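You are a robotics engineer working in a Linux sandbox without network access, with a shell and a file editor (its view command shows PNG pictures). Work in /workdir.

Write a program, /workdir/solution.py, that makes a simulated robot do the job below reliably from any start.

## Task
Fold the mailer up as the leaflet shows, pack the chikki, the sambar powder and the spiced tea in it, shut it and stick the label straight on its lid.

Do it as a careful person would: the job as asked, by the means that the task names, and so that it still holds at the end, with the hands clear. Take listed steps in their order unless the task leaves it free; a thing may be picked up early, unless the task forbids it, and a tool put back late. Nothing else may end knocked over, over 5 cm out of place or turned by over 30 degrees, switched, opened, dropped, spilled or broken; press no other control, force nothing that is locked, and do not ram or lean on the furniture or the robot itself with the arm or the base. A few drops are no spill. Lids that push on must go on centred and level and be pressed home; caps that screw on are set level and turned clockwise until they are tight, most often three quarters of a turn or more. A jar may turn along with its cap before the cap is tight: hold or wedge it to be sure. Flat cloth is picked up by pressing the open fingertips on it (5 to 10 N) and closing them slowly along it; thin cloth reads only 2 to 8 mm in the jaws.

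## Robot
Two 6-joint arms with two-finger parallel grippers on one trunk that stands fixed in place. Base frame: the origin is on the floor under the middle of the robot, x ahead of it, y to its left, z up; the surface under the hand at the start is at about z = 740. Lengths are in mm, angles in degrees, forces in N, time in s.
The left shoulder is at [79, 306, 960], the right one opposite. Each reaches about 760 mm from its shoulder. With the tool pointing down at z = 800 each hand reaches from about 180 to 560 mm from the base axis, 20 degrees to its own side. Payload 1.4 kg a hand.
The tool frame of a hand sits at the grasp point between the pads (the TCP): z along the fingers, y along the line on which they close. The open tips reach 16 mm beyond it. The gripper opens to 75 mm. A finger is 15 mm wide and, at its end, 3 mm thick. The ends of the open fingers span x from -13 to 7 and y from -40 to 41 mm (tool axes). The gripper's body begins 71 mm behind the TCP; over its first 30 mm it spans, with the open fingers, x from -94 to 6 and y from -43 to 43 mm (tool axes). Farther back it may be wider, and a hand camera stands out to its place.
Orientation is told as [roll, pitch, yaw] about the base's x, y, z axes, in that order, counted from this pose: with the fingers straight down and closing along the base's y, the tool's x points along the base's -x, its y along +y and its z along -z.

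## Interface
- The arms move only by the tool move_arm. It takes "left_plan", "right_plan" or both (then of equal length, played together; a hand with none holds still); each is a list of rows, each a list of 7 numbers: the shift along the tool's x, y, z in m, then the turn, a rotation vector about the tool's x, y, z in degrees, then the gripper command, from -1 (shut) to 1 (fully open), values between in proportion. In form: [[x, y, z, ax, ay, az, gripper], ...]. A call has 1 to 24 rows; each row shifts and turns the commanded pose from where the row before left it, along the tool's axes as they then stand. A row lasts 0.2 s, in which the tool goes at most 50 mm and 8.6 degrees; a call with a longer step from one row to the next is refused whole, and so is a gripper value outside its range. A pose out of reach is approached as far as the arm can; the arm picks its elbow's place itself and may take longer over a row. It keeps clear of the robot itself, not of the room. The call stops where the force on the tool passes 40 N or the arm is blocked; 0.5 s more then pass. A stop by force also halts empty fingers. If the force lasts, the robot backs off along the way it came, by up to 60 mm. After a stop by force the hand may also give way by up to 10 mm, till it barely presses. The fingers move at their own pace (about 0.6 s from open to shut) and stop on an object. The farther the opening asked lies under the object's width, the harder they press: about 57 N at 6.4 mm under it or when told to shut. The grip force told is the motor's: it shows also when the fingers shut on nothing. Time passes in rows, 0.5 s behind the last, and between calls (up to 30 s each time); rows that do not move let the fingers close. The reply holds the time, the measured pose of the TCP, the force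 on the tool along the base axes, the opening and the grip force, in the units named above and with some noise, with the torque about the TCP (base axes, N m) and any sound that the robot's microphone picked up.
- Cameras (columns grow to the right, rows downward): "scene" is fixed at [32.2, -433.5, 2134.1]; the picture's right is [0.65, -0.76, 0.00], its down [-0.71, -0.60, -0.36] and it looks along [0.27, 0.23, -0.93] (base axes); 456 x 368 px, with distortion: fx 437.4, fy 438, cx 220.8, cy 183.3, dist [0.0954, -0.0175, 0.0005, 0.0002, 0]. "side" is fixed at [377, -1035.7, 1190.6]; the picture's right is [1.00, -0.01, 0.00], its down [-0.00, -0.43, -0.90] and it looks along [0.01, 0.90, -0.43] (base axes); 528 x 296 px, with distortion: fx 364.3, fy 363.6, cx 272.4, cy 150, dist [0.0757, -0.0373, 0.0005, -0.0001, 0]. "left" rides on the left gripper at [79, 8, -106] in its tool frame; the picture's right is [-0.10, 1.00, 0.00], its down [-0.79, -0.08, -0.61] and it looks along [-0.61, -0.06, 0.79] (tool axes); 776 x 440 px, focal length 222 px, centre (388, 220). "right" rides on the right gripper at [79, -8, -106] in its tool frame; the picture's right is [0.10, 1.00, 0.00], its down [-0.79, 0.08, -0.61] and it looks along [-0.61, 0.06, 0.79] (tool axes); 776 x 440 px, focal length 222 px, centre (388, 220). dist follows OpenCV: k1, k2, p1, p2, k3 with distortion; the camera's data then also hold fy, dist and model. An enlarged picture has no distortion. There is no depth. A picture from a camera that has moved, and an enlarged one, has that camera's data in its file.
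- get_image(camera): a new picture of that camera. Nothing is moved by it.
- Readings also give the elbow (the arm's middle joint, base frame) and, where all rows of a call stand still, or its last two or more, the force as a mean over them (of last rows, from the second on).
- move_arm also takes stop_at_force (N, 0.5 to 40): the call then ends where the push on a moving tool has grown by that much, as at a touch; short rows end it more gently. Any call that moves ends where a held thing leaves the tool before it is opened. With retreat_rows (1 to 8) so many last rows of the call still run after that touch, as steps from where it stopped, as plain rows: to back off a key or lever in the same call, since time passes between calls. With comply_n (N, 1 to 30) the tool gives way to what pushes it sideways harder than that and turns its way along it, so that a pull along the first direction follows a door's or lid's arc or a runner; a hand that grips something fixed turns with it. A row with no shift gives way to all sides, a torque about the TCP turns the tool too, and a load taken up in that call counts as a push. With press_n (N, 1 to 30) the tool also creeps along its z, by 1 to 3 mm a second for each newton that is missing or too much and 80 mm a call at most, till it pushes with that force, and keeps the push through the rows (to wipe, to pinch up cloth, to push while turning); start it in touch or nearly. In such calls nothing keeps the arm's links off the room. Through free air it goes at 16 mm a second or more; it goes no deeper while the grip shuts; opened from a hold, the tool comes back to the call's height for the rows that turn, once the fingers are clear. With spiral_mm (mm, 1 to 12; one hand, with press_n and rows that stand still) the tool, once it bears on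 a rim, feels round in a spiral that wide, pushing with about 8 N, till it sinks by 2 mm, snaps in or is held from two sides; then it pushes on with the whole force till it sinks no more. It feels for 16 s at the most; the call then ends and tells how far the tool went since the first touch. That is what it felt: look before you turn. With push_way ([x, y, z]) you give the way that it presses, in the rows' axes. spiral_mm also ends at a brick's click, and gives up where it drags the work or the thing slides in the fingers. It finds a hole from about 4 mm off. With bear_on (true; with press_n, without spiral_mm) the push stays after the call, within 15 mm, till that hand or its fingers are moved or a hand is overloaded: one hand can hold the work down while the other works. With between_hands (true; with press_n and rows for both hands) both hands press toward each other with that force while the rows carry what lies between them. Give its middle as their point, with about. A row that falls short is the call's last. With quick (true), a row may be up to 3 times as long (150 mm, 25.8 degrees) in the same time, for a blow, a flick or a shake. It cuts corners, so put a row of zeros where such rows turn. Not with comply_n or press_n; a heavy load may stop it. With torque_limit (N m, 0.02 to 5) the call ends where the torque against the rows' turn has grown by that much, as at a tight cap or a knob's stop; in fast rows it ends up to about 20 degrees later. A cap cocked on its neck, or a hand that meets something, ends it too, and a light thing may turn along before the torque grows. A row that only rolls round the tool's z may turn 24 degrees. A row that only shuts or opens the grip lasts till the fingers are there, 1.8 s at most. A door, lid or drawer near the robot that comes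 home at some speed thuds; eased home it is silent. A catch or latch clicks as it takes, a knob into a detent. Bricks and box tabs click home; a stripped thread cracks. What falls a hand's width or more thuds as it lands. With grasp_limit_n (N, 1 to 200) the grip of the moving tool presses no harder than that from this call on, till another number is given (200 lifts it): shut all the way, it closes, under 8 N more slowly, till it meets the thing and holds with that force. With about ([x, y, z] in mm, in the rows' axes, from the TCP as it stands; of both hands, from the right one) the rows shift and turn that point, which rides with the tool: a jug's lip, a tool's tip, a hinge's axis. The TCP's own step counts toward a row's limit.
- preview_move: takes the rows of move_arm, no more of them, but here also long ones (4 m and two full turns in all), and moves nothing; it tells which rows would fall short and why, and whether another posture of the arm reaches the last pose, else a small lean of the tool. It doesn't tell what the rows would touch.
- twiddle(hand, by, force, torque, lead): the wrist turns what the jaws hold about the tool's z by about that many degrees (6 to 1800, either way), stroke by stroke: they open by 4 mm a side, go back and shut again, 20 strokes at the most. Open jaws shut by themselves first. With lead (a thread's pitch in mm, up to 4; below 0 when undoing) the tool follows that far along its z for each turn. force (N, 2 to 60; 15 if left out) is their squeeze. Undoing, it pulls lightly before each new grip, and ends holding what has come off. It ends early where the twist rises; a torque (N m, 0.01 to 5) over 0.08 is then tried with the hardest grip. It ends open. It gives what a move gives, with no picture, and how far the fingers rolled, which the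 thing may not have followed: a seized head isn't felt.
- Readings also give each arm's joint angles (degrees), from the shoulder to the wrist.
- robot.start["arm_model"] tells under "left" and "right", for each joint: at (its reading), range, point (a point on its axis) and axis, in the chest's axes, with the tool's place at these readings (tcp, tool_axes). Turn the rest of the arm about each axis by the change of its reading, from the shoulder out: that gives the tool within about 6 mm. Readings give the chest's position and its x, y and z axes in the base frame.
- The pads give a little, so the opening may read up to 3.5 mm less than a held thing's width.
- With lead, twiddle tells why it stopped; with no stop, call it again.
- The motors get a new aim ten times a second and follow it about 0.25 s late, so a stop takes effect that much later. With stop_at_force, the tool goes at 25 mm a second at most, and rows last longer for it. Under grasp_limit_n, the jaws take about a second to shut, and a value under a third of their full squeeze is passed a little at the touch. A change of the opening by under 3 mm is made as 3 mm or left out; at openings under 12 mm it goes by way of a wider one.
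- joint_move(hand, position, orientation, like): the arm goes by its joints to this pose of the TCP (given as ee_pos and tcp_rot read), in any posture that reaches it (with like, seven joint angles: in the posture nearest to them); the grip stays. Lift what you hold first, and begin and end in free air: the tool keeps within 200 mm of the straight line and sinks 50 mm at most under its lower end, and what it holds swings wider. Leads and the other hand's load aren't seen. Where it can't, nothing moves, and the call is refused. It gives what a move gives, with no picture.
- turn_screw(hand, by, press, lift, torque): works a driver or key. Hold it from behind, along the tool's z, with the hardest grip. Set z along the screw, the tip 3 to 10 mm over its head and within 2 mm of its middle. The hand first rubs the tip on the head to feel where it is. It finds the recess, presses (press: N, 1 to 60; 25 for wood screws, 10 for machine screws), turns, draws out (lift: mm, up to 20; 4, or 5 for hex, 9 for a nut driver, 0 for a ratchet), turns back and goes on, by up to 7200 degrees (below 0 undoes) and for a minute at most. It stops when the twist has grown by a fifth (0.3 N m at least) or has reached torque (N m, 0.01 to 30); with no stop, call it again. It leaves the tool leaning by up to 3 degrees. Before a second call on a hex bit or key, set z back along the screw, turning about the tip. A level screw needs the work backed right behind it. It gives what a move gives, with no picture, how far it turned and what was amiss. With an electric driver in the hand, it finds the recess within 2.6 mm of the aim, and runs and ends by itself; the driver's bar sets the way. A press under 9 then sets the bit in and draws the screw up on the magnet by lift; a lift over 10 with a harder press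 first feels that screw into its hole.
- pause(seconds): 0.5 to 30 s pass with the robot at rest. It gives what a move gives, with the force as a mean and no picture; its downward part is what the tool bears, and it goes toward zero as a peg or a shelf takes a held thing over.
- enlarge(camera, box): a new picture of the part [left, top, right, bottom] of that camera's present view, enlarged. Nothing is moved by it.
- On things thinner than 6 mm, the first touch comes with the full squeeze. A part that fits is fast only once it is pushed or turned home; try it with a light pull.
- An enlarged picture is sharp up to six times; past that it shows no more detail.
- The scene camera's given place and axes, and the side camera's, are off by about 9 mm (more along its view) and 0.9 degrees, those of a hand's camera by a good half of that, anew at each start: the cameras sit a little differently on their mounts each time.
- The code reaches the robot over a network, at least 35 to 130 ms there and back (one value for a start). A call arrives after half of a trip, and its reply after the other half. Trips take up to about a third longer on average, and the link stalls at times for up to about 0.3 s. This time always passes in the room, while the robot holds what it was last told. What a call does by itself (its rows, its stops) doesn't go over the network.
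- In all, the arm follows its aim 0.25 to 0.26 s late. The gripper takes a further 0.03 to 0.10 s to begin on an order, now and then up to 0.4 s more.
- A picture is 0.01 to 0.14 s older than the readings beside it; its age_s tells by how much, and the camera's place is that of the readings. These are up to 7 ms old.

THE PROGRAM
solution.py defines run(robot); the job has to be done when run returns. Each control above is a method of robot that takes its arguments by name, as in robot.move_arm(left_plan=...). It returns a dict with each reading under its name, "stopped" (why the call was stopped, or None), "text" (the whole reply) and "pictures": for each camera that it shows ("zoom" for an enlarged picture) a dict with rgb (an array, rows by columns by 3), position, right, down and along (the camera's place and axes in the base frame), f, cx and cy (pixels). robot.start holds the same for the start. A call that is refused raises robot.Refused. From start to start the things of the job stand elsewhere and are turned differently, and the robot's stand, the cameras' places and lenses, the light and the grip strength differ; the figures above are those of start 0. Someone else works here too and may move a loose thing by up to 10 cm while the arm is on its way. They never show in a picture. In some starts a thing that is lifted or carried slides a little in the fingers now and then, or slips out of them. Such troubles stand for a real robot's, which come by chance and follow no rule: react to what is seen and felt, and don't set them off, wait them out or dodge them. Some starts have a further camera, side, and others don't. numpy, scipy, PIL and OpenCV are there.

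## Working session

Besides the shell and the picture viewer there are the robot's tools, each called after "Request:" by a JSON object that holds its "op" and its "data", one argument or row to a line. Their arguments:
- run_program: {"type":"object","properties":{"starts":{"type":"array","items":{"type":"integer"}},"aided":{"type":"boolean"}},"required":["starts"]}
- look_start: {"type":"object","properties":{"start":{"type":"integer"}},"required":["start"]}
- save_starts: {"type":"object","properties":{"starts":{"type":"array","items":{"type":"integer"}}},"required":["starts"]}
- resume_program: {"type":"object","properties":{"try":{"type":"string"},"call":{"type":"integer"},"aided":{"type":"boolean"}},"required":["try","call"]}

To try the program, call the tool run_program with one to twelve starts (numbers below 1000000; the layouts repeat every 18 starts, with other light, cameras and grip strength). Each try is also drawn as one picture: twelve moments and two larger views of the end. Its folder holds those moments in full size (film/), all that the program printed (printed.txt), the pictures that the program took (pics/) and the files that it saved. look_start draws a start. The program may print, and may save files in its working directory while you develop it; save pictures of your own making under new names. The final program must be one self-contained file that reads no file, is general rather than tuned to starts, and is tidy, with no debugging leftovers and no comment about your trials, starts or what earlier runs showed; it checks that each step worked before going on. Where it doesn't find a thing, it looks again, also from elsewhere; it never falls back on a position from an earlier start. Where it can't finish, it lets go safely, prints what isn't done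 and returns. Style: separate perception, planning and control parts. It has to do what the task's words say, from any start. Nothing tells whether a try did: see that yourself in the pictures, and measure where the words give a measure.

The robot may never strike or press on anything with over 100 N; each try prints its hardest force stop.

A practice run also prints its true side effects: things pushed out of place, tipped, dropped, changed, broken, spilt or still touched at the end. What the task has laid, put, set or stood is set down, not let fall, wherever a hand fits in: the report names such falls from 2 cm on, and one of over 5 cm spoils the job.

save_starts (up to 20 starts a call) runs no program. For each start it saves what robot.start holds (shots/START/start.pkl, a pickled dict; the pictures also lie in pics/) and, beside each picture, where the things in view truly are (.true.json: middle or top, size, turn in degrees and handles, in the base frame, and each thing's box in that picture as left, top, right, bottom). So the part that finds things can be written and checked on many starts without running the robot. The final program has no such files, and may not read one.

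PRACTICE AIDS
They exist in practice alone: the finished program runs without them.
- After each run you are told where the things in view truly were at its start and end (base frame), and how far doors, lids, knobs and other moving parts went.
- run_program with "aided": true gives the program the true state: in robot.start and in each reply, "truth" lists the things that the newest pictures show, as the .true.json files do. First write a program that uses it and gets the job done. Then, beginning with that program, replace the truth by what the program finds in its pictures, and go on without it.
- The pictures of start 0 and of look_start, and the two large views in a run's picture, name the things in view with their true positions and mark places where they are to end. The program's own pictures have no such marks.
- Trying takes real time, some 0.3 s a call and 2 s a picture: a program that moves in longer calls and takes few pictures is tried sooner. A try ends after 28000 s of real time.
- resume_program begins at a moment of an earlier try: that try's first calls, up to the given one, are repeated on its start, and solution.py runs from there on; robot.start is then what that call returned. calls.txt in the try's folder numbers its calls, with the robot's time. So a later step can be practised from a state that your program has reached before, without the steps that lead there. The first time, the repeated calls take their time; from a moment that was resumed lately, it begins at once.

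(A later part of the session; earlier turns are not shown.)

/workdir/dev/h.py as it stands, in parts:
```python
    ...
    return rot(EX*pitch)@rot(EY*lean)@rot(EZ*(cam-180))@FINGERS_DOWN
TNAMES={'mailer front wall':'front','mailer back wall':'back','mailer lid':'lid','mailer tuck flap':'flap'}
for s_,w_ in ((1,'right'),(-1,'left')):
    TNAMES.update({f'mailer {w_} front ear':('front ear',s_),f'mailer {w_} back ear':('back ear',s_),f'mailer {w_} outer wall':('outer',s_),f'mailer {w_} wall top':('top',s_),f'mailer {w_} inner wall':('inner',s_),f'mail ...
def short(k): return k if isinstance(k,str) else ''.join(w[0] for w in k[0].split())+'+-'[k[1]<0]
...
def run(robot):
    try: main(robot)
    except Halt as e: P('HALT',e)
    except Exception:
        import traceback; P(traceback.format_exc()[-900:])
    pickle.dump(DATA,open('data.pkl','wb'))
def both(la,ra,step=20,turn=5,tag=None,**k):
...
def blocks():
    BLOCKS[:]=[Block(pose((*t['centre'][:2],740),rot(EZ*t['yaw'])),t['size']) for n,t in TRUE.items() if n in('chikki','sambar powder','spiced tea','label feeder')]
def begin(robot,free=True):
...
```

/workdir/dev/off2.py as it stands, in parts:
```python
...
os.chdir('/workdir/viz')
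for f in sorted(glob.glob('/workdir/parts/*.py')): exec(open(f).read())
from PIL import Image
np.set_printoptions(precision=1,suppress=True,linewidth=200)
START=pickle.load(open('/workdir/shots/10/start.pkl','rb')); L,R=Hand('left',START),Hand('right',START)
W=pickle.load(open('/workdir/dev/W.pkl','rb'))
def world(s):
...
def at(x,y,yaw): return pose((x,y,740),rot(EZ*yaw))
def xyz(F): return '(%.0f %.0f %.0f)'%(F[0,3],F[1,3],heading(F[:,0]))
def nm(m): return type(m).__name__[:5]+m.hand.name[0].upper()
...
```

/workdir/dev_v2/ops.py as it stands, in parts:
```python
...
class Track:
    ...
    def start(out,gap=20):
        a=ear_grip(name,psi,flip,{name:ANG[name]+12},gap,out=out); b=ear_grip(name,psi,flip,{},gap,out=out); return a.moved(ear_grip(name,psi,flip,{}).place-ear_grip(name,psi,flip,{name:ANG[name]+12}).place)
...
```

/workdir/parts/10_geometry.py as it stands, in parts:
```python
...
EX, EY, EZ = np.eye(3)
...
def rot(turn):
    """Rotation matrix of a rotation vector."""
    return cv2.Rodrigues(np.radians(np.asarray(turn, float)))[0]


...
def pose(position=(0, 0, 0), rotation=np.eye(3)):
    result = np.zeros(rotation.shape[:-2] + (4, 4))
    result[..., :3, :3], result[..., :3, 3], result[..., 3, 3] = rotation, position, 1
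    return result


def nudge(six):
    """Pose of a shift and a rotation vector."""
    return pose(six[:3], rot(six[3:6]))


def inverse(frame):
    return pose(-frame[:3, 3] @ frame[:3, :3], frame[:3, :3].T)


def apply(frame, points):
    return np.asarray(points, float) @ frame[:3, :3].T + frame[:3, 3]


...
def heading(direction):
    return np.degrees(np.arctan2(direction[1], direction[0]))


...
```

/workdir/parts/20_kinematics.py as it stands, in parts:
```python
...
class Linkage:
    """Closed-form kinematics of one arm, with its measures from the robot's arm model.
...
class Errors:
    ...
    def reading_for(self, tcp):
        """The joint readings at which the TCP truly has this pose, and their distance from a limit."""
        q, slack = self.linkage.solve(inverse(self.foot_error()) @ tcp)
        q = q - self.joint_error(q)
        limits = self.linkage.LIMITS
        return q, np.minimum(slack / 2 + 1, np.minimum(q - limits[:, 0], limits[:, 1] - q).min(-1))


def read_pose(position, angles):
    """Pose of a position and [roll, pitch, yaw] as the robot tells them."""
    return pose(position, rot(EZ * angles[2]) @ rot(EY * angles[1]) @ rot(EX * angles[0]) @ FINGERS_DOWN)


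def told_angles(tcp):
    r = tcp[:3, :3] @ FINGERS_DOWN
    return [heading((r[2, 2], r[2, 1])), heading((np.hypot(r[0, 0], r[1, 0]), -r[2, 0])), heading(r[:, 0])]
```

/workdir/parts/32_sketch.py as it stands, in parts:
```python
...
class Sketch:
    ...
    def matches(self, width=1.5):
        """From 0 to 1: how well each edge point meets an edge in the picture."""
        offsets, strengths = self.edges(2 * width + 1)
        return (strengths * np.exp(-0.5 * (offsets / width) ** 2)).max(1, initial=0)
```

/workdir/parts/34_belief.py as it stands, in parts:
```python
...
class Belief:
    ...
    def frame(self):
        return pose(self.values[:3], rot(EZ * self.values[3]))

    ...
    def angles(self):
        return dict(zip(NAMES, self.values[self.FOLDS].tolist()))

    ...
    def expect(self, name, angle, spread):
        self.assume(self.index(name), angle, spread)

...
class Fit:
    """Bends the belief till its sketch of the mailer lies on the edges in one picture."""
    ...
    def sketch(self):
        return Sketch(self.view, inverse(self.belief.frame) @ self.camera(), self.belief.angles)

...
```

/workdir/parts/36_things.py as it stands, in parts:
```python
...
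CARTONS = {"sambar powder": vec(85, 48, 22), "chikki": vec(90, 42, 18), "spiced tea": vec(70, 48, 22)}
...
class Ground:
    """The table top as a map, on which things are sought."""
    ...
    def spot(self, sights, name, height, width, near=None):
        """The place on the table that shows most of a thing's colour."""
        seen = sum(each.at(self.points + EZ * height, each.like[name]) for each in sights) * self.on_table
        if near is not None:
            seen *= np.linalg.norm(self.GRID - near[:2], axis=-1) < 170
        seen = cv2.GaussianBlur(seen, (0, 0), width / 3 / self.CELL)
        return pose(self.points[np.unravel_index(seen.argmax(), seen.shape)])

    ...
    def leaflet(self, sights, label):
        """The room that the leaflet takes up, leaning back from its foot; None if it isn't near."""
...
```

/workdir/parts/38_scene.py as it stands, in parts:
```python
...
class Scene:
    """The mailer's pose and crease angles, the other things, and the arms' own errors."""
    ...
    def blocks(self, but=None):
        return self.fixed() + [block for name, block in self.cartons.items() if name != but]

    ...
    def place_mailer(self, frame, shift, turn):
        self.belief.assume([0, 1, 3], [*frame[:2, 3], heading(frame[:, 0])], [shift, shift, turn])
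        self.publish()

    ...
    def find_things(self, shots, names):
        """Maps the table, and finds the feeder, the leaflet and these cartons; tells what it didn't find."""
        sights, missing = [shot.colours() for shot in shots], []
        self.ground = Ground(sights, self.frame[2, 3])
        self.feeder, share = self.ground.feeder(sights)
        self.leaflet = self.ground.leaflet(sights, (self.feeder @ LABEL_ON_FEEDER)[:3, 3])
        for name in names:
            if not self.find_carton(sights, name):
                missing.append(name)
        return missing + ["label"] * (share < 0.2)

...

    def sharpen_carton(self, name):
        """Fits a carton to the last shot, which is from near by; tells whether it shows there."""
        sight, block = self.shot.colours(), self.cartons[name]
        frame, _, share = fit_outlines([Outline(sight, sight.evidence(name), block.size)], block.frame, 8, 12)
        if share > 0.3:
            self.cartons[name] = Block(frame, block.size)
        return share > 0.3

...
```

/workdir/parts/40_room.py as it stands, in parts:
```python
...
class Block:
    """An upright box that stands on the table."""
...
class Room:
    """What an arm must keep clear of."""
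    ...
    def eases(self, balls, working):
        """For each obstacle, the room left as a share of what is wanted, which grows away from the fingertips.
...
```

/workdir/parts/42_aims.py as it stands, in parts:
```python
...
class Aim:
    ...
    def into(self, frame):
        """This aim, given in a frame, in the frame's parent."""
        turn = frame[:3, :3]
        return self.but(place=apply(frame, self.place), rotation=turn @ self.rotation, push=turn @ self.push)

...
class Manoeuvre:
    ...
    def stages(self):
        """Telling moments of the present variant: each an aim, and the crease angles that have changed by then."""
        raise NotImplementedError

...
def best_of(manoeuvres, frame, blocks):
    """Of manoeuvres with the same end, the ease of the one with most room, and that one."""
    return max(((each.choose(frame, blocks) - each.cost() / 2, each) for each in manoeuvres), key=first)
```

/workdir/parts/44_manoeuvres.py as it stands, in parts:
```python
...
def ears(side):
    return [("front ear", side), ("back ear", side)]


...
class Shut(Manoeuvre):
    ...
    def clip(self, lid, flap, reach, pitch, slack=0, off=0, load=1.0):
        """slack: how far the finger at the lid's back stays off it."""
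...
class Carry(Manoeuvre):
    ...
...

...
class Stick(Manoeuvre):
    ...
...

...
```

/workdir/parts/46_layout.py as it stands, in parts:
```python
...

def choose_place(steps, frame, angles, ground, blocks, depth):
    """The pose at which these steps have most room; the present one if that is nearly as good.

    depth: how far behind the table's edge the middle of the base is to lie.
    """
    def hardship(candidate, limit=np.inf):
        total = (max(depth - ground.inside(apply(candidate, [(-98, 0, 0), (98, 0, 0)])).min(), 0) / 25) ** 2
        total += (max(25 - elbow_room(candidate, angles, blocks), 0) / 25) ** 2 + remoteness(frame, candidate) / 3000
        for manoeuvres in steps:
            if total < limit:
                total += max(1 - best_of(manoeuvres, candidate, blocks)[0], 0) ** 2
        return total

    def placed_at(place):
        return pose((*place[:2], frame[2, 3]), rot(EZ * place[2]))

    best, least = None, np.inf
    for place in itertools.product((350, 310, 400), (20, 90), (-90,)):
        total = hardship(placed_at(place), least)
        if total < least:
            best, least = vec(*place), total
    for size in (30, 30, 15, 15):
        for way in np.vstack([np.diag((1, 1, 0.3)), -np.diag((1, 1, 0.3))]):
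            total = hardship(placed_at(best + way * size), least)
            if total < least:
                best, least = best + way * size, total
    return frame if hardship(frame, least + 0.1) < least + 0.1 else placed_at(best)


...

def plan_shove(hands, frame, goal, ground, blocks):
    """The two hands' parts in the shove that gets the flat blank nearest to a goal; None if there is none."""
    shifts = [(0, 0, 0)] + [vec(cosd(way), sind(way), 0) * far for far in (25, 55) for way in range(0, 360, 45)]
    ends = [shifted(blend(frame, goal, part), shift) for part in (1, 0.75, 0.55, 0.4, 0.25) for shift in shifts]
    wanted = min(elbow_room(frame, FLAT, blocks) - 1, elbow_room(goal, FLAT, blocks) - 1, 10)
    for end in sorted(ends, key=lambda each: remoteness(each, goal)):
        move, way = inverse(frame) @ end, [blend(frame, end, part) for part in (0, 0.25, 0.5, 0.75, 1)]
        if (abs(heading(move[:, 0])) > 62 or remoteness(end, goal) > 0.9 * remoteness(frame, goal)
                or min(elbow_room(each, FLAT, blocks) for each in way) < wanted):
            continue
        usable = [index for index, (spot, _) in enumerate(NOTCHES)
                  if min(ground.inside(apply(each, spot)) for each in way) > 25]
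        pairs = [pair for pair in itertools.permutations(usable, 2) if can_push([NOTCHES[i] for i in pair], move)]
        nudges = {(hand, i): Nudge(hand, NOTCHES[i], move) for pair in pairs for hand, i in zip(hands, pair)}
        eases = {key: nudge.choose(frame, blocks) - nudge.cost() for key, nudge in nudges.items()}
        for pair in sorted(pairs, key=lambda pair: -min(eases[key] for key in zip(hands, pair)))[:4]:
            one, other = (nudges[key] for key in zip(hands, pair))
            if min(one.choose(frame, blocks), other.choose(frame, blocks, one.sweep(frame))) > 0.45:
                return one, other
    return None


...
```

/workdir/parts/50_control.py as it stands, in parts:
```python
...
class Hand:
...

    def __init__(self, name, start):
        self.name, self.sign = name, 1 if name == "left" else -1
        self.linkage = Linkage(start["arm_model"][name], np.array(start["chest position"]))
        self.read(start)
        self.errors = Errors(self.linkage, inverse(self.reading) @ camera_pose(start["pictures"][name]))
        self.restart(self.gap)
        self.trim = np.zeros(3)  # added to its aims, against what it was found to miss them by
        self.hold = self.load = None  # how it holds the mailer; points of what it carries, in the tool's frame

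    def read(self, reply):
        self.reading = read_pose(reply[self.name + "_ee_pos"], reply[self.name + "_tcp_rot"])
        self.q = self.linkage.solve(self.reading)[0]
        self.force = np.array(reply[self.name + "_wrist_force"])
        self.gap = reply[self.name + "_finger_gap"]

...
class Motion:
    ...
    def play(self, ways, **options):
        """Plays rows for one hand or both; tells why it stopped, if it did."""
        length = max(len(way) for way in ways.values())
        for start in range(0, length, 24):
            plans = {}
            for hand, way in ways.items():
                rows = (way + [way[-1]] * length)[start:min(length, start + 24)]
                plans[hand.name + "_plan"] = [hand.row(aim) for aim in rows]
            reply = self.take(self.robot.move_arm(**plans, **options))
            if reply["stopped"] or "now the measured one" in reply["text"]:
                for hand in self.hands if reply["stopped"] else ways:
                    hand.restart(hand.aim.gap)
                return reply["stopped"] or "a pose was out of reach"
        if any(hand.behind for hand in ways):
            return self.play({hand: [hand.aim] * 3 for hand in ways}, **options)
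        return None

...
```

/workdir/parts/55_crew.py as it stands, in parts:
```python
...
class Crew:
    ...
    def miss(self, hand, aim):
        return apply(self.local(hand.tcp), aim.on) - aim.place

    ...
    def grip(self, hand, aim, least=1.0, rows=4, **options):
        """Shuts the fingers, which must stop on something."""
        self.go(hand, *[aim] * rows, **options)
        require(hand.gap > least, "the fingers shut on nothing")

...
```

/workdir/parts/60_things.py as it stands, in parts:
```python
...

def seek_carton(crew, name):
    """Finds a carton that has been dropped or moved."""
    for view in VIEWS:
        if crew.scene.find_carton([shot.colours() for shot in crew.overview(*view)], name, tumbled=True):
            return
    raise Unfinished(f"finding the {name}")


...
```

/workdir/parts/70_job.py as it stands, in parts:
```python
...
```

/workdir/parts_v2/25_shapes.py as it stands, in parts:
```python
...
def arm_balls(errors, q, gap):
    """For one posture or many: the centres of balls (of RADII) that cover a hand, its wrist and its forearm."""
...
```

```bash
                  roll.aim(roll.shape(120, lid), load=0, gap=60), step=15)
    crew.go(hand, free, free.moved((roll.side * 50, 0, 20)), step=15)
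    crew.inspect(hand, {roll.wing: 91}, 6)


def shut_lid(crew):
    hand = crew.right
    shut = crew.engage(Shut(hand, crew.angles), wall_holder(crew, crew.left), 15)
    crew.approach(hand, lambda: shut.ready(25))
    crew.go(hand, shut.ready(10), gain=0.8)
    for aim, _ in shut.way():
        crew.go(hand, aim, gain=0.4, step=5)
    crew.go(hand, shut.press(80, 85, 1.4), gain=0.5, step=8)
    crew.go(hand, shut.press(90, 95, 1.4), shut.press(90, 95, 3), step=4)
    crew.wait(4)
    crew.go(hand, shut.press(90, 95, 0), shut.press(90, 95, 0, 70))
    crew.release(crew.left)
    crew.scene.expect({"flap": 92}, 3, 4)
    crew.inspect(hand, {"lid": 88}, 6)


def label_presser(crew, hand, y):
    stances = [stance(90 + hand.sign * turn, -hand.sign * lean, -15) for turn in (45, 70, 90) for lean in (15, 25)]
    return Press(hand, crew.angles, [apply(LABEL_ON_LID, (0, y, 0))], ["lid", "flap"], stances)


def take_label(crew):
    """Pinches the label's free end and peels it off the feeder; gives the manoeuvre."""
    scene = crew.scene

    def source():
        return crew.local(scene.feeder @ LABEL_ON_FEEDER)

    _, stick = best_of([Stick(hand, crew.angles, source()) for hand in crew.hands], crew.frame, scene.blocks())
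    hand = crew.engage(stick).hand
    crew.approach(hand, lambda: stick.grip(40, 35, 10).into(source()))
    label, share = scene.find_label(scene.feeder @ LABEL_ON_FEEDER)
    require(share > 0.3, "the label isn't on its feeder")
    label = crew.local(label)
    crew.go(hand, stick.grip(26, 25).into(label), gain=0.8)
    crew.go(hand, stick.grip(26).into(label), gain=0.8, step=10)
    crew.go(hand, *[stick.grip(0).into(label)] * 5)
    hand.load = stick.load()
    crew.go(hand, *[stick.grip(0, 0, up).moved(EY * y).into(label) for up, y in ((10, 1), (25, 5), (45, 12), (70, 12))],
            step=5)
    return stick


def lay_label(crew, stick):
    """Lowers the label from its far end on; the other hand pins that end while the fingers slide off the near one."""
    hand, other = stick.hand, crew.other(stick.hand)
    pin = label_presser(crew, other, 28)
    crew.choose(pin, np.array([hand.balls_at(stick.lay(up).into(crew.frame)) for up in (20, 12)]))
    crew.swing(other, pin.aim().moved((-other.sign * 20, 17, 50)).but(gap=75))
    crew.look(other)
    crew.swing(hand, stick.lay(58).moved(EZ * 25), make_way=False)
    for up in (12, 6):
        crew.go(hand, stick.lay(58).moved(EZ * up), gain=0.8)
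    for up in (54, 45, 32, 20):
        crew.go(hand, stick.lay(up), gain=0.5, step=4)
    for up in (35, 10):
        crew.go(other, pin.aim().moved(EZ * up), gain=0.8)
    crew.go(other, pin.aim(), pin.aim().pressing(8), step=4)
    other.hold, hand.load = pin, None
    crew.go(hand, stick.lay(12), *[stick.lay(12, 12)] * 4)
    crew.go(hand, stick.lay(12, 12, 20), step=3)
    crew.go(hand, stick.lay(12, 12, 50), step=6)
    crew.park(hand)


def smooth_label(crew, hand):
    """Presses the label on, from its far end to its near one."""
    for y in (0, -20, -36):
        aim = label_presser(crew, hand, y)
        crew.choose(aim)
        aim = aim.aim()
        crew.go(hand, crew.here(hand), crew.here(hand).moved(EZ * 14), aim.moved(EZ * 14), step=12)
        crew.go(hand, aim, aim.pressing(8), step=4)
    crew.release(hand)


def stick_label(crew):
    stick = take_label(crew)
    lay_label(crew, stick)
    smooth_label(crew, crew.other(stick.hand))
    crew.scene.expect({}, 0)
    crew.approach(stick.hand, lambda: Aim((0, -20, WALL_TOP + 60), stance(-90), 75))
    label, share = crew.scene.find_label(crew.frame @ LABEL_ON_LID, 10, 12)
    crew.scene.label = crew.local(label) if share > 0.4 else None
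EOF
cat > parts/70_job.py <<'EOF'


# ============================================================================
# The job, in the leaflet's order
# ============================================================================

def fold(crew, what, name, wanted, enough, action, *arguments):
    """Repeats an action, with the mailer at its place, till a crease stands at the wanted angle."""
    def act():
        keep_place(crew)
        action(crew, *arguments)

    crew.ensure(what, lambda: crew.angles[name] > wanted, act, 3, lambda: crew.angles[name] > enough)


def find_everything(crew):
    crew.ensure("finding the things", lambda: crew.scene.surveyed, lambda: survey(crew), 2)


def fold_front_and_back(crew):
    move_for(crew, foresee_walls(*crew.hands), 95)
    for hand in (crew.right, crew.left):
        fold(crew, "starting a side wall", ("inner", -hand.sign), 7, 4, start_panel, hand, ("inner", -hand.sign))
    fold(crew, "starting the front wall", "front", 8, 5, start_panel, crew.right, "front")
    fold(crew, "folding the front wall", "front", 80, 70, fold_front)
    fold(crew, "starting the back wall", "back", 9, 6, start_panel, crew.left, "back")
    fold(crew, "folding the back wall", "back", 66, 56, fold_back)


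def fold_ears(crew):
    for hand in (crew.right, crew.left):
        for name in ears(-hand.sign):
            fold(crew, "folding an ear", name, 74, 64, fold_ear, hand, name)


def fold_sides(crew):
    for hand in (crew.right, crew.left):
        side = -hand.sign

        def roll():
            fold(crew, "raising a side wall", ("outer", side), 35, 25, raise_side, hand)
            roll_side(crew, hand)

        crew.ensure("rolling a side wall", lambda: rolled(crew.angles, side), roll)
    for hand in crew.hands:
        crew.attempt("seating a side wall", lambda: seat_side(crew, hand))


def pack_cartons(crew):
    scene = crew.scene
    move_for(crew, foresee_lid(*crew.hands, crew.angles), 50)
    for name in BERTHS:
        def packed():
            block = scene.cartons.get(name)
            if block and (np.abs(crew.local(block.frame)[:2, 3]) < (85, 50)).all():
                scene.packed[name] = Block(shifted(crew.local(scene.cartons.pop(name).frame), EZ * CARD), block.size)
            return name in scene.packed

        def targets(_):
            return berths(name, scene.cartons[name].size, scene.packed.values())

        crew.ensure(f"packing the {name}", packed, lambda: move_carton(crew, name, targets, in_box=True), 8)


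def close_lid(crew):
    fold(crew, "raising the lid", "lid", -10, -20, raise_lid)
    for hand in (crew.right, crew.left):
        fold(crew, "folding a wing", ("wing", -hand.sign), 45, 25, fold_wing, hand)
        fold(crew, "folding a wing on", ("wing", -hand.sign), 85, 80, roll_wing, hand)
    fold(crew, "folding the flap", "flap", 52, 42, fold_flap)
    fold(crew, "shutting the lid", "lid", 83, 80, shut_lid)


def label_lid(crew):
    crew.ensure("sticking the label on", lambda: crew.scene.label is not None, lambda: stick_label(crew), 2)
    skew = wrap(heading(crew.scene.label[:, 0]), 180)
    if abs(skew) > 5:
        raise Unfinished(f"the label is {abs(skew):.0f} degrees askew")


STEPS = {"find the things": find_everything, "fold the front and back walls": fold_front_and_back,
         "fold the ears": fold_ears, "fold the side walls": fold_sides, "pack the cartons": pack_cartons,
         "shut the lid": close_lid, "stick the label straight on the lid": label_lid}


def run(robot):
    crew, left_to_do = Crew(robot), list(STEPS)
    try:
        while left_to_do:
            STEPS[left_to_do[0]](crew)
            left_to_do.pop(0)
    except Unfinished as what:
        print(f"Failed: {what}. Not done: {'; '.join(left_to_do)}.")
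    if crew.carry is not None:
        crew.carry.variant = (*crew.carry.variant[:4], crew.carry.source)
        crew.attempt("putting a carton back", lambda: set_down(crew, in_box=False))
    crew.stand_clear()
EOF
python3 - <<'EOF'
def sub(path, old, new, count=1):
    s=open(path).read()
    assert old in s, (path, old)
    open(path,'w').write(s.replace(old,new,count))
p='/workdir/parts/55_crew.py'
sub(p,'''    def ensure(self, what, done, action, tries=3, enough=None):''','''    def attempt(self, what, action):
        try:
            action()
        except Trouble as trouble:
            print(f"{what}: {trouble}")
            self.recover()

    def ensure(self, what, done, action, tries=3, enough=None):''')
sub(p,'''                return
            try:
                action()
            except Trouble as trouble:
                print(f"{what}: {trouble}")
                self.recover()
''','''                return
            self.attempt(what, action)
''')
p='/workdir/parts/38_scene.py'
sub(p,'''        self.ground = self.feeder = self.leaflet = None
''','''        self.ground = self.feeder = self.leaflet = self.label = None
        self.surveyed = False
''')
sub(p,'''    def snap(self, hand):''','''    def expect_lid(self, back, slope, others):
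        """Takes in what a hand that holds the lid tells: roughly the back wall's angle, better the lid's own slope."""
        belief, indices = self.belief, [self.belief.index(name) for name in ("back", "lid")]
        belief.assume(indices, [back, slope - back], [8, 10])
        belief.observe(lambda: vec(belief.values[indices].sum()), vec(slope), 3.0, indices)
        self.expect({"base": 1, "front": self.angles["front"], **others}, 4, 1.5)

    def snap(self, hand):''')
p='/workdir/parts/44_manoeuvres.py'
sub(p,'''    WAY = [(12, 28), (30, 24), (60, 20), (90, 18)]  # the outer crease, and the two others together
''','''    WAY, END = [(12, 28), (30, 24), (60, 20), (90, 18)], (52, 16)  # the outer crease, and the two others together
''')
sub(p,'''def berths(name, size):
    """The poses at which a carton is let go in the box; beside a wall it is tipped, to give the hand room."""
    x, lean = BERTHS[name]
    tipped = turned(vec(x + np.sign(lean) * size[1] / 2, 0, CARD + 1), EY * lean)
    return [tipped @ pose((x, 2, CARD + 1), rot(EZ * yaw)) for yaw in (90, -90)]
''','''def berths(name, size, packed):
    """The poses at which a carton is let go in the box, on top of any that is in its way there.

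    Beside a wall it is tipped, to give the hand room.
    """
    x, lean = BERTHS[name]
    foot = np.mgrid[-2:3, -2:3, :1].reshape(3, -1).T * size[[1, 0, 2]] / 4.5 + (x, 0, 10)
    level = CARD + 1 + max((block.size[2] for block in packed if block.distance(foot).min() < 0), default=0)
    tipped = turned(vec(x + np.sign(lean) * size[1] / 2, 0, level), EY * lean)
    return [tipped @ pose((x, 2, level), rot(EZ * yaw)) for yaw in (90, -90)]
''')
sub(p,'''    def take(self, source, up=0):''','''    def load(self):
        return apply(inverse(self.grip(0).tcp), np.mgrid[-3:4, -3:4:3, :1].reshape(3, -1).T * self.size / 6)

    def take(self, source, up=0):''')
sub(p,'''    def lay(self, up, gap=0, out=0):''','''    def load(self):
        """The label droops from the fingers."""
        points = [(x, y, -0.6 * (y + 33)) for x in (-30, 0, 30) for y in (-20, 10, 35)]
        return apply(inverse(self.grip(0).tcp), points)

    def lay(self, up, gap=0, out=0):''')
EOF
./build.sh && wc -l solution.py
```

```text
3146 solution.py
```

```bash
cd /workdir && cat > dev/log.py <<'EOF'


# ---------------------------------------------------------------- development logging
import pickle, time, traceback
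np.set_printoptions(precision=1,suppress=True,linewidth=200)
LOGF=open('log.txt','w'); DATA=[]; TANG={}; TRUE={}; CREW=[None]; RB=[None]; FAKE=False; STOP_AFTER=None
def P(*a): print(*a,file=LOGF,flush=True)
_print=print
def print(*a,**k):
    _print(*a,**k)
    if not k: _print('!!! #%d'%RB[0].n,*a,file=LOGF,flush=True)
TNAMES={'mailer front wall':'front','mailer back wall':'back','mailer lid':'lid','mailer tuck flap':'flap'}
for s_,w_ in ((1,'right'),(-1,'left')):
    TNAMES.update({f'mailer {w_} front ear':('front ear',s_),f'mailer {w_} back ear':('back ear',s_),f'mailer {w_} outer wall':('outer',s_),f'mailer {w_} wall top':('top',s_),f'mailer {w_} inner wall':('inner',s_),f'mailer {w_} lid wing':('wing',s_),f'mailer {w_} wing':('wing',s_)})
def short(k): return k if isinstance(k,str) else ''.join(str(w)[0] for w in k[0].split())+('+-'[k[1]<0] if k[0]!='thing' else str(k[1]))
def xyz(F): return '(%.0f %.0f %.0f)'%(F[0,3],F[1,3],heading(F[:,0]))
class Count:
    def __init__(s,robot): s.r,s.n,s.start,s.Refused,s.clock=robot,0,robot.start,robot.Refused,0; s.upd(robot.start)
    def upd(s,r):
        s.clock=r.get('clock',s.clock)
        for t in r.get('truth',[]):
            TRUE[t['name']]=t
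            if t['name'] in TNAMES and 'now' in t: TANG[TNAMES[t['name']]]=t['now']
    def __getattr__(s,k):
        def f(**a):
            s.n+=1; r=getattr(s.r,k)(**a); s.upd(r)
            if r.get('stopped'): P('#%d'%s.n,'STOP',k,[x for x in a if 'plan' in x],r['stopped'][:150])
            for l in r.get('text','').split('\n'):
                if 'heard' in l or 'now the measured' in l: P('#%d'%s.n,'TEXT',l[:150])
            return r
        return f
def shape(names=None):
    c=CREW[0]; t=TRUE.get('mailer'); o='E'+xyz(c.frame)+(' T(%.0f %.0f %.0f t%s)'%(*t['centre'][:2],t['yaw'],t['tilt']) if t else '')
    return o+' '+' '.join('%s=%d/%d'%(short(k),round(v),round(TANG.get(k,0))) for k,v in c.angles.items() if (k in names if names is not None else abs(v)>2.5 or abs(TANG.get(k,0))>2.5) or abs(v-TANG.get(k,v))>7)
def thing(n):
    t=TRUE.get(n); return '%s T(%.0f %.0f %.0f y%.0f t%s)'%(n[:6],*t['centre'],t['yaw'],t.get('tilt')) if t else ''
def brief(v):
    if isinstance(v,tuple): return '('+','.join(map(brief,v))+')'
    if isinstance(v,np.ndarray) and v.shape==(3,3): return 't%d>%d,c%d'%(round(np.degrees(np.arccos(np.clip(-v[2,2],-1,1)))),round(heading(-v[:,2])),round(heading(v[:,0])))
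    if isinstance(v,np.ndarray) and v.shape==(4,4): return xyz(v)
    return str(v)
def limits(m,F,blocks,other):
    o=[]
    for a,ch in m.stages():
        q,mar=m.hand.errors.reading_for(a.into(F).tcp); d=Room(F,{**m.angles,**ch},blocks,other,m.touched).eases(arm_balls(m.hand.errors,q,a.gap),m.working); lim=Linkage.LIMITS
        j=np.minimum(q-lim[:,0],lim[:,1]-q); d['J%d'%(j.argmin()+1) if j.min()<=mar+0.01 else 'reach']=(mar-3)/11; n=min(d,key=d.get); o.append('%.1f%s'%(d[n],short(n)))
    return ' '.join(o)
def wrap_(owner,name,after=None,before=None):
    f=getattr(owner,name) if owner else globals()[name]
    def g(*a,**k):
        if before: before(*a,**k)
        r=f(*a,**k)
        if after: after(r,*a,**k)
        return r
    setattr(owner,name,g) if owner else globals().__setitem__(name,g)
def arg(x): return x.name[0].upper() if isinstance(x,Hand) else short(x) if isinstance(x,(str,tuple)) and len(x) and isinstance(x[0],str) else type(x).__name__ if isinstance(x,Manoeuvre) else ''
for n_ in 'survey calibrate seek_carton pick_up set_down shove drag start_panel fold_front fold_back fold_ear raise_side roll_side seat_side fold_on_lid roll_wing shut_lid take_label lay_label smooth_label stick_label'.split():
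    wrap_(None,n_,before=lambda c,*a,n=n_,**k:P('== #%d t%.0f cpu%.0f'%(RB[0].n,RB[0].clock,time.process_time()),n,*[arg(x) for x in a]),
          after=lambda r,c,*a,n=n_,**k:P('   ->',*([thing('label')] if 'label' in n else [thing(x) for x in CARTONS] if n in('pick_up','set_down','seek_carton') else [shape()])))
wrap_(None,'survey',after=lambda r,c:P('   things',*['%s%s %s'%(n[:6],xyz(b.frame),thing(n)) for n,b in c.scene.cartons.items()],'feeder',xyz(c.scene.feeder),thing('label feeder'),'edge',xyz(c.scene.ground.edge),'leaflet',c.scene.leaflet and xyz(c.scene.leaflet.frame)))
wrap_(None,'choose_place',after=lambda r,st,*a:P('   place',xyz(r),*['%s%s %.2f'%(type(m).__name__[:6],m.hand.name[0].upper(),e) for x in st for e,m in [best_of(x,r,a[3])] if e<0.6]))
wrap_(None,'plan_shove',after=lambda r,h,F,*a:P('   plan_shove',r and (xyz(F@r[0].move),[(n.spot[:2],brief(n.variant)) for n in r])))
wrap_(None,'best_of',after=lambda r,ms,F,bl:isinstance(r[1],Carry) and P('   carry',r[1].hand.name[0].upper(),'%.2f'%r[0],brief(r[1].variant),limits(r[1],F,bl,None)))
wrap_(None,'route',after=lambda r,*a,**k:r[1]<12 and P('   route room %.0f'%r[1],len(r[0])))
wrap_(Crew,'choose',after=lambda r,c,m,o=None:P('   choose',type(m).__name__,m.hand.name[0].upper(),'%.2f'%r,brief(m.variant),limits(m,c.frame,c.scene.blocks(),o) if r<0.6 else ''))
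wrap_(Crew,'recover',after=lambda r,c:P('   recovered',shape()))
wrap_(Crew,'park',before=lambda c,h,*a:P('   park',h.name[0].upper()))
wrap_(Crew,'__init__',after=lambda r,c,*a:CREW.__setitem__(0,c))
wrap_(Crew,'grip',after=lambda r,c,h,*a,**k:P('   #%d grip %.1f'%(RB[0].n,h.gap)))
def went(r,c,h,*aims,**k):
    e=c.miss(h,aims[-1]); F=h.force@c.frame[:3,:3]
    P('     #%d go %s'%(RB[0].n,h.name[0].upper()),aims[-1].place,'e',e,'trim',h.trim,'F',F,'g%.1f'%h.gap,' '.join('%s=%d'%(short(k),round(v)) for k,v in TANG.items() if abs(v-LAST.get(k,0))>1.5)); LAST.update({k:v for k,v in TANG.items() if abs(v-LAST.get(k,0))>1.5})
LAST={}
wrap_(Crew,'go',after=went)
def before_fit(s,shot,guesses=()):
    DATA.append(dict(n=RB[0].n,cam=shot.hand.name,values=s.belief.values.copy(),cov=np.float32(s.belief.covariance),postures=[h.errors.posture for h in s.hands],q=[h.q for h in s.hands],gaps=[h.gap for h in s.hands],palettes={h.name:v for h,v in s.palettes.items()},guesses=list(guesses),ang=dict(TANG),truth=dict(TRUE)))
    s.was=apply(inverse(s.frame)@shot.hand.tcp,(0,0,16))
def after_fit(r,s,shot,guesses=()):
    P('    #%d look %s %s q%.2f/%d'%(RB[0].n,shot.hand.name[0].upper(),r,s.quality,s.points),'d',apply(inverse(s.frame)@shot.hand.tcp,(0,0,16))-s.was,shape(guesses[0] if guesses else ()))
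    sk=Fit(s.belief,shot.view,shot.hand.errors,shot.camera).sketch(); im=np.clip(shot.view.rgb,0,255).astype(np.uint8).copy()
    for p,q in zip(sk.pixels,sk.matches()): cv2.circle(im,(int(p[0]*4),int(p[1]*4)),4,(0,255,0) if q>.4 else (255,0,0),-1,shift=2)
    cv2.putText(im,'%d %s %.2f'%(RB[0].n,shot.hand.name,s.quality),(5,430),0,0.6,(255,255,0),2); cv2.imwrite('look_%04d_%s.jpg'%(RB[0].n,shot.hand.name[0]),im[...,::-1])
wrap_(Scene,'fit',after=after_fit,before=before_fit)
wrap_(Scene,'find_carton',after=lambda r,s,sg,n,*a,**k:P('    find',r,n,xyz(s.cartons[n].frame) if r else '',thing(n)))
wrap_(Scene,'sharpen_carton',after=lambda r,s,n:P('    sharpen',r,xyz(s.cartons[n].frame),thing(n)))
wrap_(Scene,'find_label',after=lambda r,s,*a:P('    label %.2f'%r[1],xyz(r[0]),thing('label')))
_run=run
class Halt(Exception): pass
def run(robot):
    RB[0]=Count(robot)
    if STOP_AFTER:
        for k in list(STEPS)[STOP_AFTER:]: del STEPS[k]
    try: _run(RB[0])
    except Exception: P('CRASH',traceback.format_exc()[-1200:])
    P('END #%d t%.0f cpu%.0f'%(RB[0].n,RB[0].clock,time.process_time()),shape(),thing('label'),*[thing(x) for x in CARTONS])
    pickle.dump(DATA,open('data.pkl','wb'))
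EOF
cat > dev/dry.py <<'EOF'
import sys,os,glob
S=int(sys.argv[1]); os.makedirs('/workdir/viz/dry%d'%S,exist_ok=True); os.chdir('/workdir/viz/dry%d'%S)
for f in sorted(glob.glob('/workdir/parts/*.py')): exec(compile(open(f).read(),f,'exec'))
import pickle
START=pickle.load(open('/workdir/shots/10/start.pkl','rb')); w=pickle.load(open('/workdir/dev/W.pkl','rb'))[S]
class Fake:
    class Refused(Exception): pass
    def __init__(s):
        s.start=START; s.T={h:read_pose(START[h+'_ee_pos'],START[h+'_tcp_rot']) for h in('left','right')}; s.g={'left':75,'right':75}; s.t=0
    def reply(s):
        r={'stopped':None,'text':'','clock':s.t}
        for h,T in s.T.items():
            g=s.g[h]; c=CREW[0]; hand=c.left if h=='left' else c.right
            r.update({h+'_ee_pos':T[:3,3],h+'_tcp_rot':told_angles(T),h+'_wrist_force':[0,0,0],h+'_finger_gap':max(g,2.1) if hand.load is None or not c.carry else c.carry.size[1]})
        return r
    def move_arm(s,left_plan=None,right_plan=None,**k):
        for h,p in (('left',left_plan),('right',right_plan)):
            for row in p or []:
                assert np.linalg.norm(row[:3])<=0.05 and np.linalg.norm(row[3:6])<=8.6 and len(p)<=24
                s.T[h]=s.T[h]@nudge(np.r_[np.array(row[:3])*1000,row[3:6]]); s.g[h]=(row[6]+1)*37.5
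        s.t+=0.2*len(left_plan or right_plan)+0.6; return s.reply()
    def pause(s,seconds): s.t+=seconds; return s.reply()
    def joint_move(s,**k): return s.reply()
class FS:
    def colours(s): return None
_req=require
def require(c,t):
    if t and ('shut on nothing' in t or 'slipped' in t): return
    _req(c,t)
Scene.snap=lambda s,h:FS()
def look(s,h,g=()): s.shot=FS(); s.belief.covariance*=0; return True
Scene.look=look; Scene.learn_fingertips=lambda *a:None; Scene.sharpen_carton=lambda s,n:True; Scene.find_label=lambda s,F,*a:(F,1)
def seek(s,*a): s.belief.values[2]=740; s.place_mailer(w['M'],1,1); return True
Scene.seek_mailer=seek
def things(s,*a):
    G=Ground.__new__(Ground); vars(G).update(w['G']); s.ground,s.feeder,s.leaflet=G,w['F'],Block(**w['leaf']); s.cartons.update({n:Block(**c) for n,c in w['C'].items()}); return []
Scene.find_things=things
def fc(s,sg,n,near=None,tumbled=False):
    F=s.frame@PUT[0]; s.cartons[n]=Block(pose((*F[:2,3],740),rot(EZ*heading(F[:,0]))),CARTONS[n]); return True
Scene.find_carton=fc; PUT=[None]
_sd=set_down
def set_down(c,in_box): PUT[0]=c.carry.variant[4]; _sd(c,in_box)
def expect_lid(s,back,slope,o): s.expect({'back':back,'lid':slope-back,**o},1)
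Scene.expect_lid=expect_lid
exec(compile(open('/workdir/dev/log.py').read(),'log.py','exec'))
Scene.fit=lambda *a:True
run(Fake())
EOF
time python3 dev/dry.py 0; grep -v "^     #" viz/dry0/log.txt | cut -c1-220 | tail -60
```

```text
    sharpen True (360 -456 -27) 
   #289 grip 2.1
   ->   
== #290 t608 cpu45 set_down 
   ->   
    find True spiced tea (367 -13 0) 
== #296 t620 cpu46 fold_on_lid LidRaise Press 
   choose LidRaise L 1.30 ((-122,197),-20,-1,0,0) 
   choose Press R 1.30 ([ 95.5 -40.   66. ],t0>-180,c40) 
   #303 grip 2.1
   -> E(365 -10 -90) front=86/0 back=90/0 lid=3/0 fe+=88/0 be+=88/0 o+=90/0 t+=90/0 i+=90/0 fe-=88/0 be-=88/0 w-=10/0 o-=90/0 t-=90/0 i-=90/0
== #310 t648 cpu48 fold_on_lid LidFold Press 
   choose LidFold R 1.09 ((122,197),-140,1,5,5) 
   choose Press L 0.83 ([ 3.  0. 25.],t48>-124,c-90) 
   park R
   #320 grip 2.1
   -> E(365 -10 -90) front=86/0 back=90/0 lid=3/0 fe+=88/0 be+=88/0 w+=63/0 o+=90/0 t+=90/0 i+=90/0 fe-=88/0 be-=88/0 w-=10/0 o-=90/0 t-=90/0 i-=90/0
== #327 t686 cpu50 roll_wing R
   choose WingRoll R 0.97 (25,-10,-1) 
   choose Press L 1.11 ([ -9. -15.  25.],t24>-155,c157) 
   -> E(365 -10 -90) front=86/0 back=90/0 lid=3/0 fe+=88/0 be+=88/0 w+=91/0 o+=90/0 t+=90/0 i+=90/0 fe-=88/0 be-=88/0 w-=10/0 o-=90/0 t-=90/0 i-=90/0
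== #344 t721 cpu52 fold_on_lid LidFold Press 
   choose LidFold L 1.28 ((-122,197),-30,-1,5,5) 
   choose Press R 0.41 ([15.  0. 25.],t36>-23,c5) 0.4other arm 0.4other arm 0.4other arm
   park L
   #354 grip 2.1
   -> E(365 -10 -90) front=86/0 back=90/0 lid=3/0 fe+=88/0 be+=88/0 w+=91/0 o+=90/0 t+=90/0 i+=90/0 fe-=88/0 be-=88/0 w-=63/0 o-=90/0 t-=90/0 i-=90/0
== #361 t759 cpu55 roll_wing L
   choose WingRoll L 1.02 (20,-10,-1) 
   choose Press R 0.95 ([ 15. -15.  25.],t24>-25,c23) 
   -> E(365 -10 -90) front=86/0 back=90/0 lid=3/0 fe+=88/0 be+=88/0 w+=91/0 o+=90/0 t+=90/0 i+=90/0 fe-=88/0 be-=88/0 w-=91/0 o-=90/0 t-=90/0 i-=90/0
== #378 t792 cpu57 fold_on_lid LidFold Press 
   choose LidFold R 1.29 ((0,272),-120,1,-30,-40) 
   choose Press L 1.30 ([-95.5   0.   66. ],t36>180,c-46) 
   #387 grip 2.1
   -> E(365 -10 -90) front=86/0 back=90/0 flap=68/0 fe+=88/0 be+=88/0 w+=91/0 o+=90/0 t+=90/0 i+=90/0 fe-=88/0 be-=88/0 w-=91/0 o-=90/0 t-=90/0 i-=90/0
== #394 t827 cpu59 shut_lid
   choose Shut R 1.26 (-15,20,0) 
   -> E(365 -10 -90) front=86/0 back=90/0 lid=88/0 flap=92/0 fe+=88/0 be+=88/0 w+=91/0 o+=90/0 t+=90/0 i+=90/0 fe-=88/0 be-=88/0 w-=91/0 o-=90/0 t-=90/0 i-=90/0
== #410 t858 cpu60 stick_label
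== #410 t858 cpu60 take_label
   choose Stick R 1.29 (0,45,-1) 
   park L
    label 1.00 (566 -323 -78) 
   -> 
== #416 t875 cpu60 lay_label Stick
   choose Press L 1.30 ([10. 28. 66.],t21>136,c164) 
   park R
   -> 
== #431 t904 cpu64 smooth_label L
   choose Press L 1.30 ([10.  0. 66.],t21>136,c137) 
   choose Press L 1.30 ([ 10. -20.  66.],t21>136,c137) 
   choose Press L 1.30 ([ 10. -36.  66.],t21>136,c137) 
   -> 
   park L
    label 1.00 (365 -20 -90) 
   -> 
   park L
   park R
END #442 t932 cpu65 E(365 -10 -90) front=86/0 back=90/0 lid=88/0 flap=92/0 fe+=88/0 be+=88/0 w+=91/0 o+=90/0 t+=90/0 i+=90/0 fe-=88/0 be-=88/0 w-=91/0 o-=90/0 t-=90/0 i-=90/0    
real	1m5.068s
user	1m3.884s
sys	0m1.071s
```

```bash
cd /workdir && grep -v "^     #" viz/dry0/log.txt | cut -c1-200 | grep -v "\->\|grip\|park" | head -70; (for s in 1 2 3 4 5 6 7 8 9 11 12; do echo $s; done | OMP_NUM_THREADS=1 xargs -P2 -n1 python3 dev/dry.py) >/dev/null 2>&1; for s in 1 2 3 4 5 6 7 8 9 11 12; do echo "--- $s"; grep "place\|plan_shove\|!!!\|CRASH\|Error\|route room\|END" viz/dry$s/log.txt | cut -c1-170; done
```

```text
== #0 t0 cpu1 survey
== #4 t6 cpu2 calibrate L
== #8 t20 cpu3 calibrate R
   things sambar(380 276 70)  chikki(452 -544 16)  spiced(388 -356 50)  feeder (605 -315 -78)  edge (258 0 -1) leaflet (763 130 10)
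   place (365 -10 -90) EarFolL -0.03 EarFolR -0.03
   plan_shove ('(365 -10 -90)', [(array([-156. ,   65.5]), 't0>-180,c180'), (array([156. ,  65.5]), 't0>-180,c-20')])
== #12 t33 cpu17 pick_up sambar powder 
   carry L 1.30 (0,0,0,25,(-467 63 97)) 4.0table 4.0J4 4.0table 3.0J4
    sharpen True (380 276 70) 
== #17 t43 cpu18 set_down 
    find True sambar powder (384 408 18) 
== #22 t52 cpu18 pick_up spiced tea 
   carry R 1.30 (0,0,0,25,(374 -137 51)) 1.8t0 3.0t0 2.5t2 3.0J4
    sharpen True (388 -356 50) 
== #27 t60 cpu19 set_down 
    find True spiced tea (360 -456 -27) 
== #32 t70 cpu20 shove 
== #39 t85 cpu20 start_panel R i+
   choose Lever R 1.30 1 
== #46 t105 cpu21 start_panel L i-
   choose Lever L 1.30 -1 
== #53 t123 cpu21 start_panel R front
   choose Lever R 0.94 -1 
== #60 t141 cpu22 fold_front
   choose PushOver R 1.30 (30,10) 
   choose Press L 1.24 ([-50.  85.   3.],t40>-180,c180) 
== #79 t175 cpu22 start_panel L back
   choose Lever L 1.27 -1 
== #88 t200 cpu23 fold_back
   choose LiftBack L 0.96 (0,20,24) 
   choose Straddle R -0.14 15 1.2other arm -0.1front
== #119 t260 cpu25 fold_ear R fe+
   choose EarFold R 0.65 (15,1) 
   choose Press L 1.30 ([-140.  -40.    3.],t12>150,c-40) 
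== #135 t300 cpu27 fold_ear R be+
   choose EarFold R -0.03 (50,1) 1.6w+ -0.0w+ 1.7w+ 2.1fe+ 1.1fe+ 1.2fe+ 0.7front 0.0front
   choose Press L 1.30 ([-140.  -40.    3.],t12>150,c-40) 
== #148 t331 cpu28 fold_ear L fe-
   choose EarFold L 0.28 (15,-1) 0.4J6 0.3J6 2.2front 1.2w- 0.5w- 0.5w- 0.9lid 1.2front
   choose Press R 1.30 ([140. -40.   3.],t12>-90,c-160) 
== #161 t363 cpu30 fold_ear L be-
   choose EarFold L -0.14 (55,-1) 1.7w- -0.0w- 1.5i- 1.9fe- 0.9fe- 1.0fe- 0.7front -0.1front
   choose Press R 1.30 ([140. -40.   3.],t12>-30,c-159) 
== #174 t394 cpu32 raise_side R
   choose Scoop R 1.27 5 
   choose Press L 0.82 ([-10. -15.   3.],t36>180,c-156) 
== #190 t427 cpu34 roll_side R
   choose Roll R 1.30 15 
   choose EarGrip L 1.08 (30,-1) 
== #210 t457 cpu34 raise_side L
   choose Scoop L 1.27 10 
   choose WallGrip R 0.98 (25,-25) 
== #228 t488 cpu35 roll_side L
   choose Roll L 1.20 20 
   choose WallGrip R 1.30 (15,-12) 
== #248 t516 cpu35 seat_side L
   choose Press L 1.30 ([-94.8 -15.   66. ],t0>-180,c180) 
== #254 t532 cpu36 seat_side R
   choose Press R 1.30 ([ 94.8 -15.   66. ],t0>-180,c-160) 
   place (365 -10 -90)
== #260 t546 cpu43 pick_up sambar powder 
   carry L 1.16 (-30,0,0,25,(-54 2 90)) 2.8table 3.2J3 1.2front 1.4front
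    sharpen True (384 408 18) 
== #267 t562 cpu43 set_down 
    find True sambar powder (367 44 0) 
== #273 t574 cpu44 pick_up chikki 
   carry R 1.11 (-30,0,0,25,(57 2 90)) 2.6t2 5.0t2 1.2front 1.4front
    sharpen True (452 -544 16) 
== #279 t587 cpu44 set_down 
    find True chikki (367 -67 0) 
--- 1
   place (365 -10 -90) EarFolL -0.03 EarFolR -0.03
   plan_shove ('(365 -10 -90)', [(array([-156. ,   65.5]), 't0>-180,c180'), (array([156. , -65.5]), 't0>-180,c180')])
   place (365 -10 -90)
   route room 12 4
END #434 t921 cpu57 E(365 -10 -90) front=86/0 back=90/0 lid=88/0 flap=92/0 fe+=88/0 be+=88/0 w+=91/0 o+=90/0 t+=90/0 i+=90/0 fe-=88/0 be-=88/0 w-=91/0 o-=90/0 t-=90/0 i-=
--- 2
   place (340 -40 -90) EarFolL 0.57 EarFolL -0.14 EarFolR -0.03
   plan_shove ('(340 -40 -90)', [(array([-156. ,   65.5]), 't12>30,c-60'), (array([156. , -65.5]), 't0>-180,c180')])
   place (340 -40 -90)
END #443 t927 cpu66 E(340 -40 -90) front=86/0 back=90/0 lid=88/0 flap=92/0 fe+=88/0 be+=88/0 w+=91/0 o+=90/0 t+=90/0 i+=90/0 fe-=88/0 be-=88/0 w-=91/0 o-=90/0 t-=90/0 i-=
--- 3
   place (365 -10 -90) EarFolL -0.03 EarFolR -0.03
   plan_shove ('(365 -10 -90)', [(array([-156. ,   65.5]), 't0>-180,c180'), (array([156. , -65.5]), 't0>-180,c180')])
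   place (365 -10 -90)
END #442 t931 cpu57 E(365 -10 -90) front=86/0 back=90/0 lid=88/0 flap=92/0 fe+=88/0 be+=88/0 w+=91/0 o+=90/0 t+=90/0 i+=90/0 fe-=88/0 be-=88/0 w-=91/0 o-=90/0 t-=90/0 i-=
--- 4
   place (365 5 -90) EarFolL -0.03 EarFolR -0.03
   plan_shove ('(365 5 -90)', [(array([-156. ,   65.5]), 't0>-180,c180'), (array([156. , -65.5]), 't0>-180,c-140')])
   place (365 5 -90)
END #443 t929 cpu69 E(365 5 -90) front=86/0 back=90/0 lid=88/0 flap=92/0 fe+=88/0 be+=88/0 w+=91/0 o+=90/0 t+=90/0 i+=90/0 fe-=88/0 be-=88/0 w-=91/0 o-=90/0 t-=90/0 i-=90
--- 5
   place (365 -10 -90) EarFolL -0.03 EarFolR -0.03
   plan_shove ('(365 -10 -90)', [(array([-156. ,   65.5]), 't0>-180,c180'), (array([156. , -65.5]), 't0>-180,c0')])
   place (365 -10 -90)
END #444 t931 cpu63 E(365 -10 -90) front=86/0 back=90/0 lid=88/0 flap=92/0 fe+=88/0 be+=88/0 w+=91/0 o+=90/0 t+=90/0 i+=90/0 fe-=88/0 be-=88/0 w-=91/0 o-=90/0 t-=90/0 i-=
--- 6
   place (310 35 -90) PushOvR 0.07 LeverR 0.54 EarFolL -0.14 ScoopR 0.05 EarFolR 0.49 EarFolR -0.04
   plan_shove ('(310 35 -90)', [(array([-156. ,   65.5]), 't0>-180,c-160'), (array([156. , -65.5]), 't24>41,c40')])
   place (335 20 -90)
   route room 11 4
!!! #421 sticking the label on: the arms would meet
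   route room 10 4
!!! #428 sticking the label on: the arms would meet
!!! #431 Failed: sticking the label on. Not done: stick the label straight on the lid.
END #433 t910 cpu62 E(335 20 -90) front=86/0 back=90/0 lid=88/0 flap=92/0 fe+=88/0 be+=88/0 w+=91/0 o+=90/0 t+=90/0 i+=90/0 fe-=88/0 be-=88/0 w-=91/0 o-=90/0 t-=90/0 i-=9
--- 7
   place (365 20 -81) LeverR 0.22 EarFolL -0.15 EarFolR -0.03
   plan_shove ('(365 20 -81)', [(array([-156. ,   65.5]), 't0>-180,c180'), (array([156. , -65.5]), 't0>-180,c-120')])
   place (365 20 -81)
   route room 10 4
END #438 t932 cpu54 E(365 20 -81) front=86/0 back=90/0 lid=88/0 flap=92/0 fe+=88/0 be+=88/0 w+=91/0 o+=90/0 t+=90/0 i+=90/0 fe-=88/0 be-=88/0 w-=91/0 o-=90/0 t-=90/0 i-=9
--- 8
   place (365 -10 -90) EarFolL -0.03 EarFolR -0.03
   plan_shove ('(365 -10 -90)', [(array([-156. ,   65.5]), 't0>-180,c180'), (array([156. , -65.5]), 't0>-180,c180')])
   place (365 -10 -90)
END #437 t929 cpu56 E(365 -10 -90) front=86/0 back=90/0 lid=88/0 flap=92/0 fe+=88/0 be+=88/0 w+=91/0 o+=90/0 t+=90/0 i+=90/0 fe-=88/0 be-=88/0 w-=91/0 o-=90/0 t-=90/0 i-=
--- 9
   place (365 -10 -90) EarFolL -0.03 EarFolR -0.03
   plan_shove ('(365 -10 -90)', [(array([-156. ,   65.5]), 't0>-180,c180'), (array([156. , -65.5]), 't0>-180,c-20')])
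   place (365 -10 -90)
   route room 7 4
END #438 t924 cpu57 E(365 -10 -90) front=86/0 back=90/0 lid=88/0 flap=92/0 fe+=88/0 be+=88/0 w+=91/0 o+=90/0 t+=90/0 i+=90/0 fe-=88/0 be-=88/0 w-=91/0 o-=90/0 t-=90/0 i-=
--- 11
   place (365 20 -90) LiftBaL 0.42 EarFolL -0.02 EarFolR -0.03
   plan_shove ('(365 20 -90)', [(array([-156. ,   65.5]), 't0>-180,c180'), (array([156. , -65.5]), 't0>-180,c-20')])
   place (365 20 -90)
END #443 t926 cpu64 E(365 20 -90) front=86/0 back=90/0 lid=88/0 flap=92/0 fe+=88/0 be+=88/0 w+=91/0 o+=90/0 t+=90/0 i+=90/0 fe-=88/0 be-=88/0 w-=91/0 o-=90/0 t-=90/0 i-=9
--- 12
   place (365 5 -90) EarFolL -0.03 EarFolR -0.03
   plan_shove ('(384 14 -19)', [(array([-88.5, 236.5]), 't0>-180,c-140'), (array([   0., -116.]), 't12>-150,c-80')])
   plan_shove ('(376 65 -48)', [(array([-88.5, 236.5]), 't0>-180,c180'), (array([   0., -116.]), 't0>-180,c180')])
   plan_shove ('(326 44 -90)', [(array([-88.5, 236.5]), 't12>-150,c-80'), (array([156. , -65.5]), 't0>-180,c-60')])
   plan_shove ('(365 5 -90)', [(array([-156. ,   65.5]), 't0>-180,c180'), (array([156. , -65.5]), 't0>-180,c-20')])
   place (365 5 -90)
END #465 t980 cpu67 E(365 5 -90) front=86/0 back=90/0 lid=88/0 flap=92/0 fe+=88/0 be+=88/0 w+=91/0 o+=90/0 t+=90/0 i+=90/0 fe-=88/0 be-=88/0 w-=91/0 o-=90/0 t-=90/0 i-=90
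```

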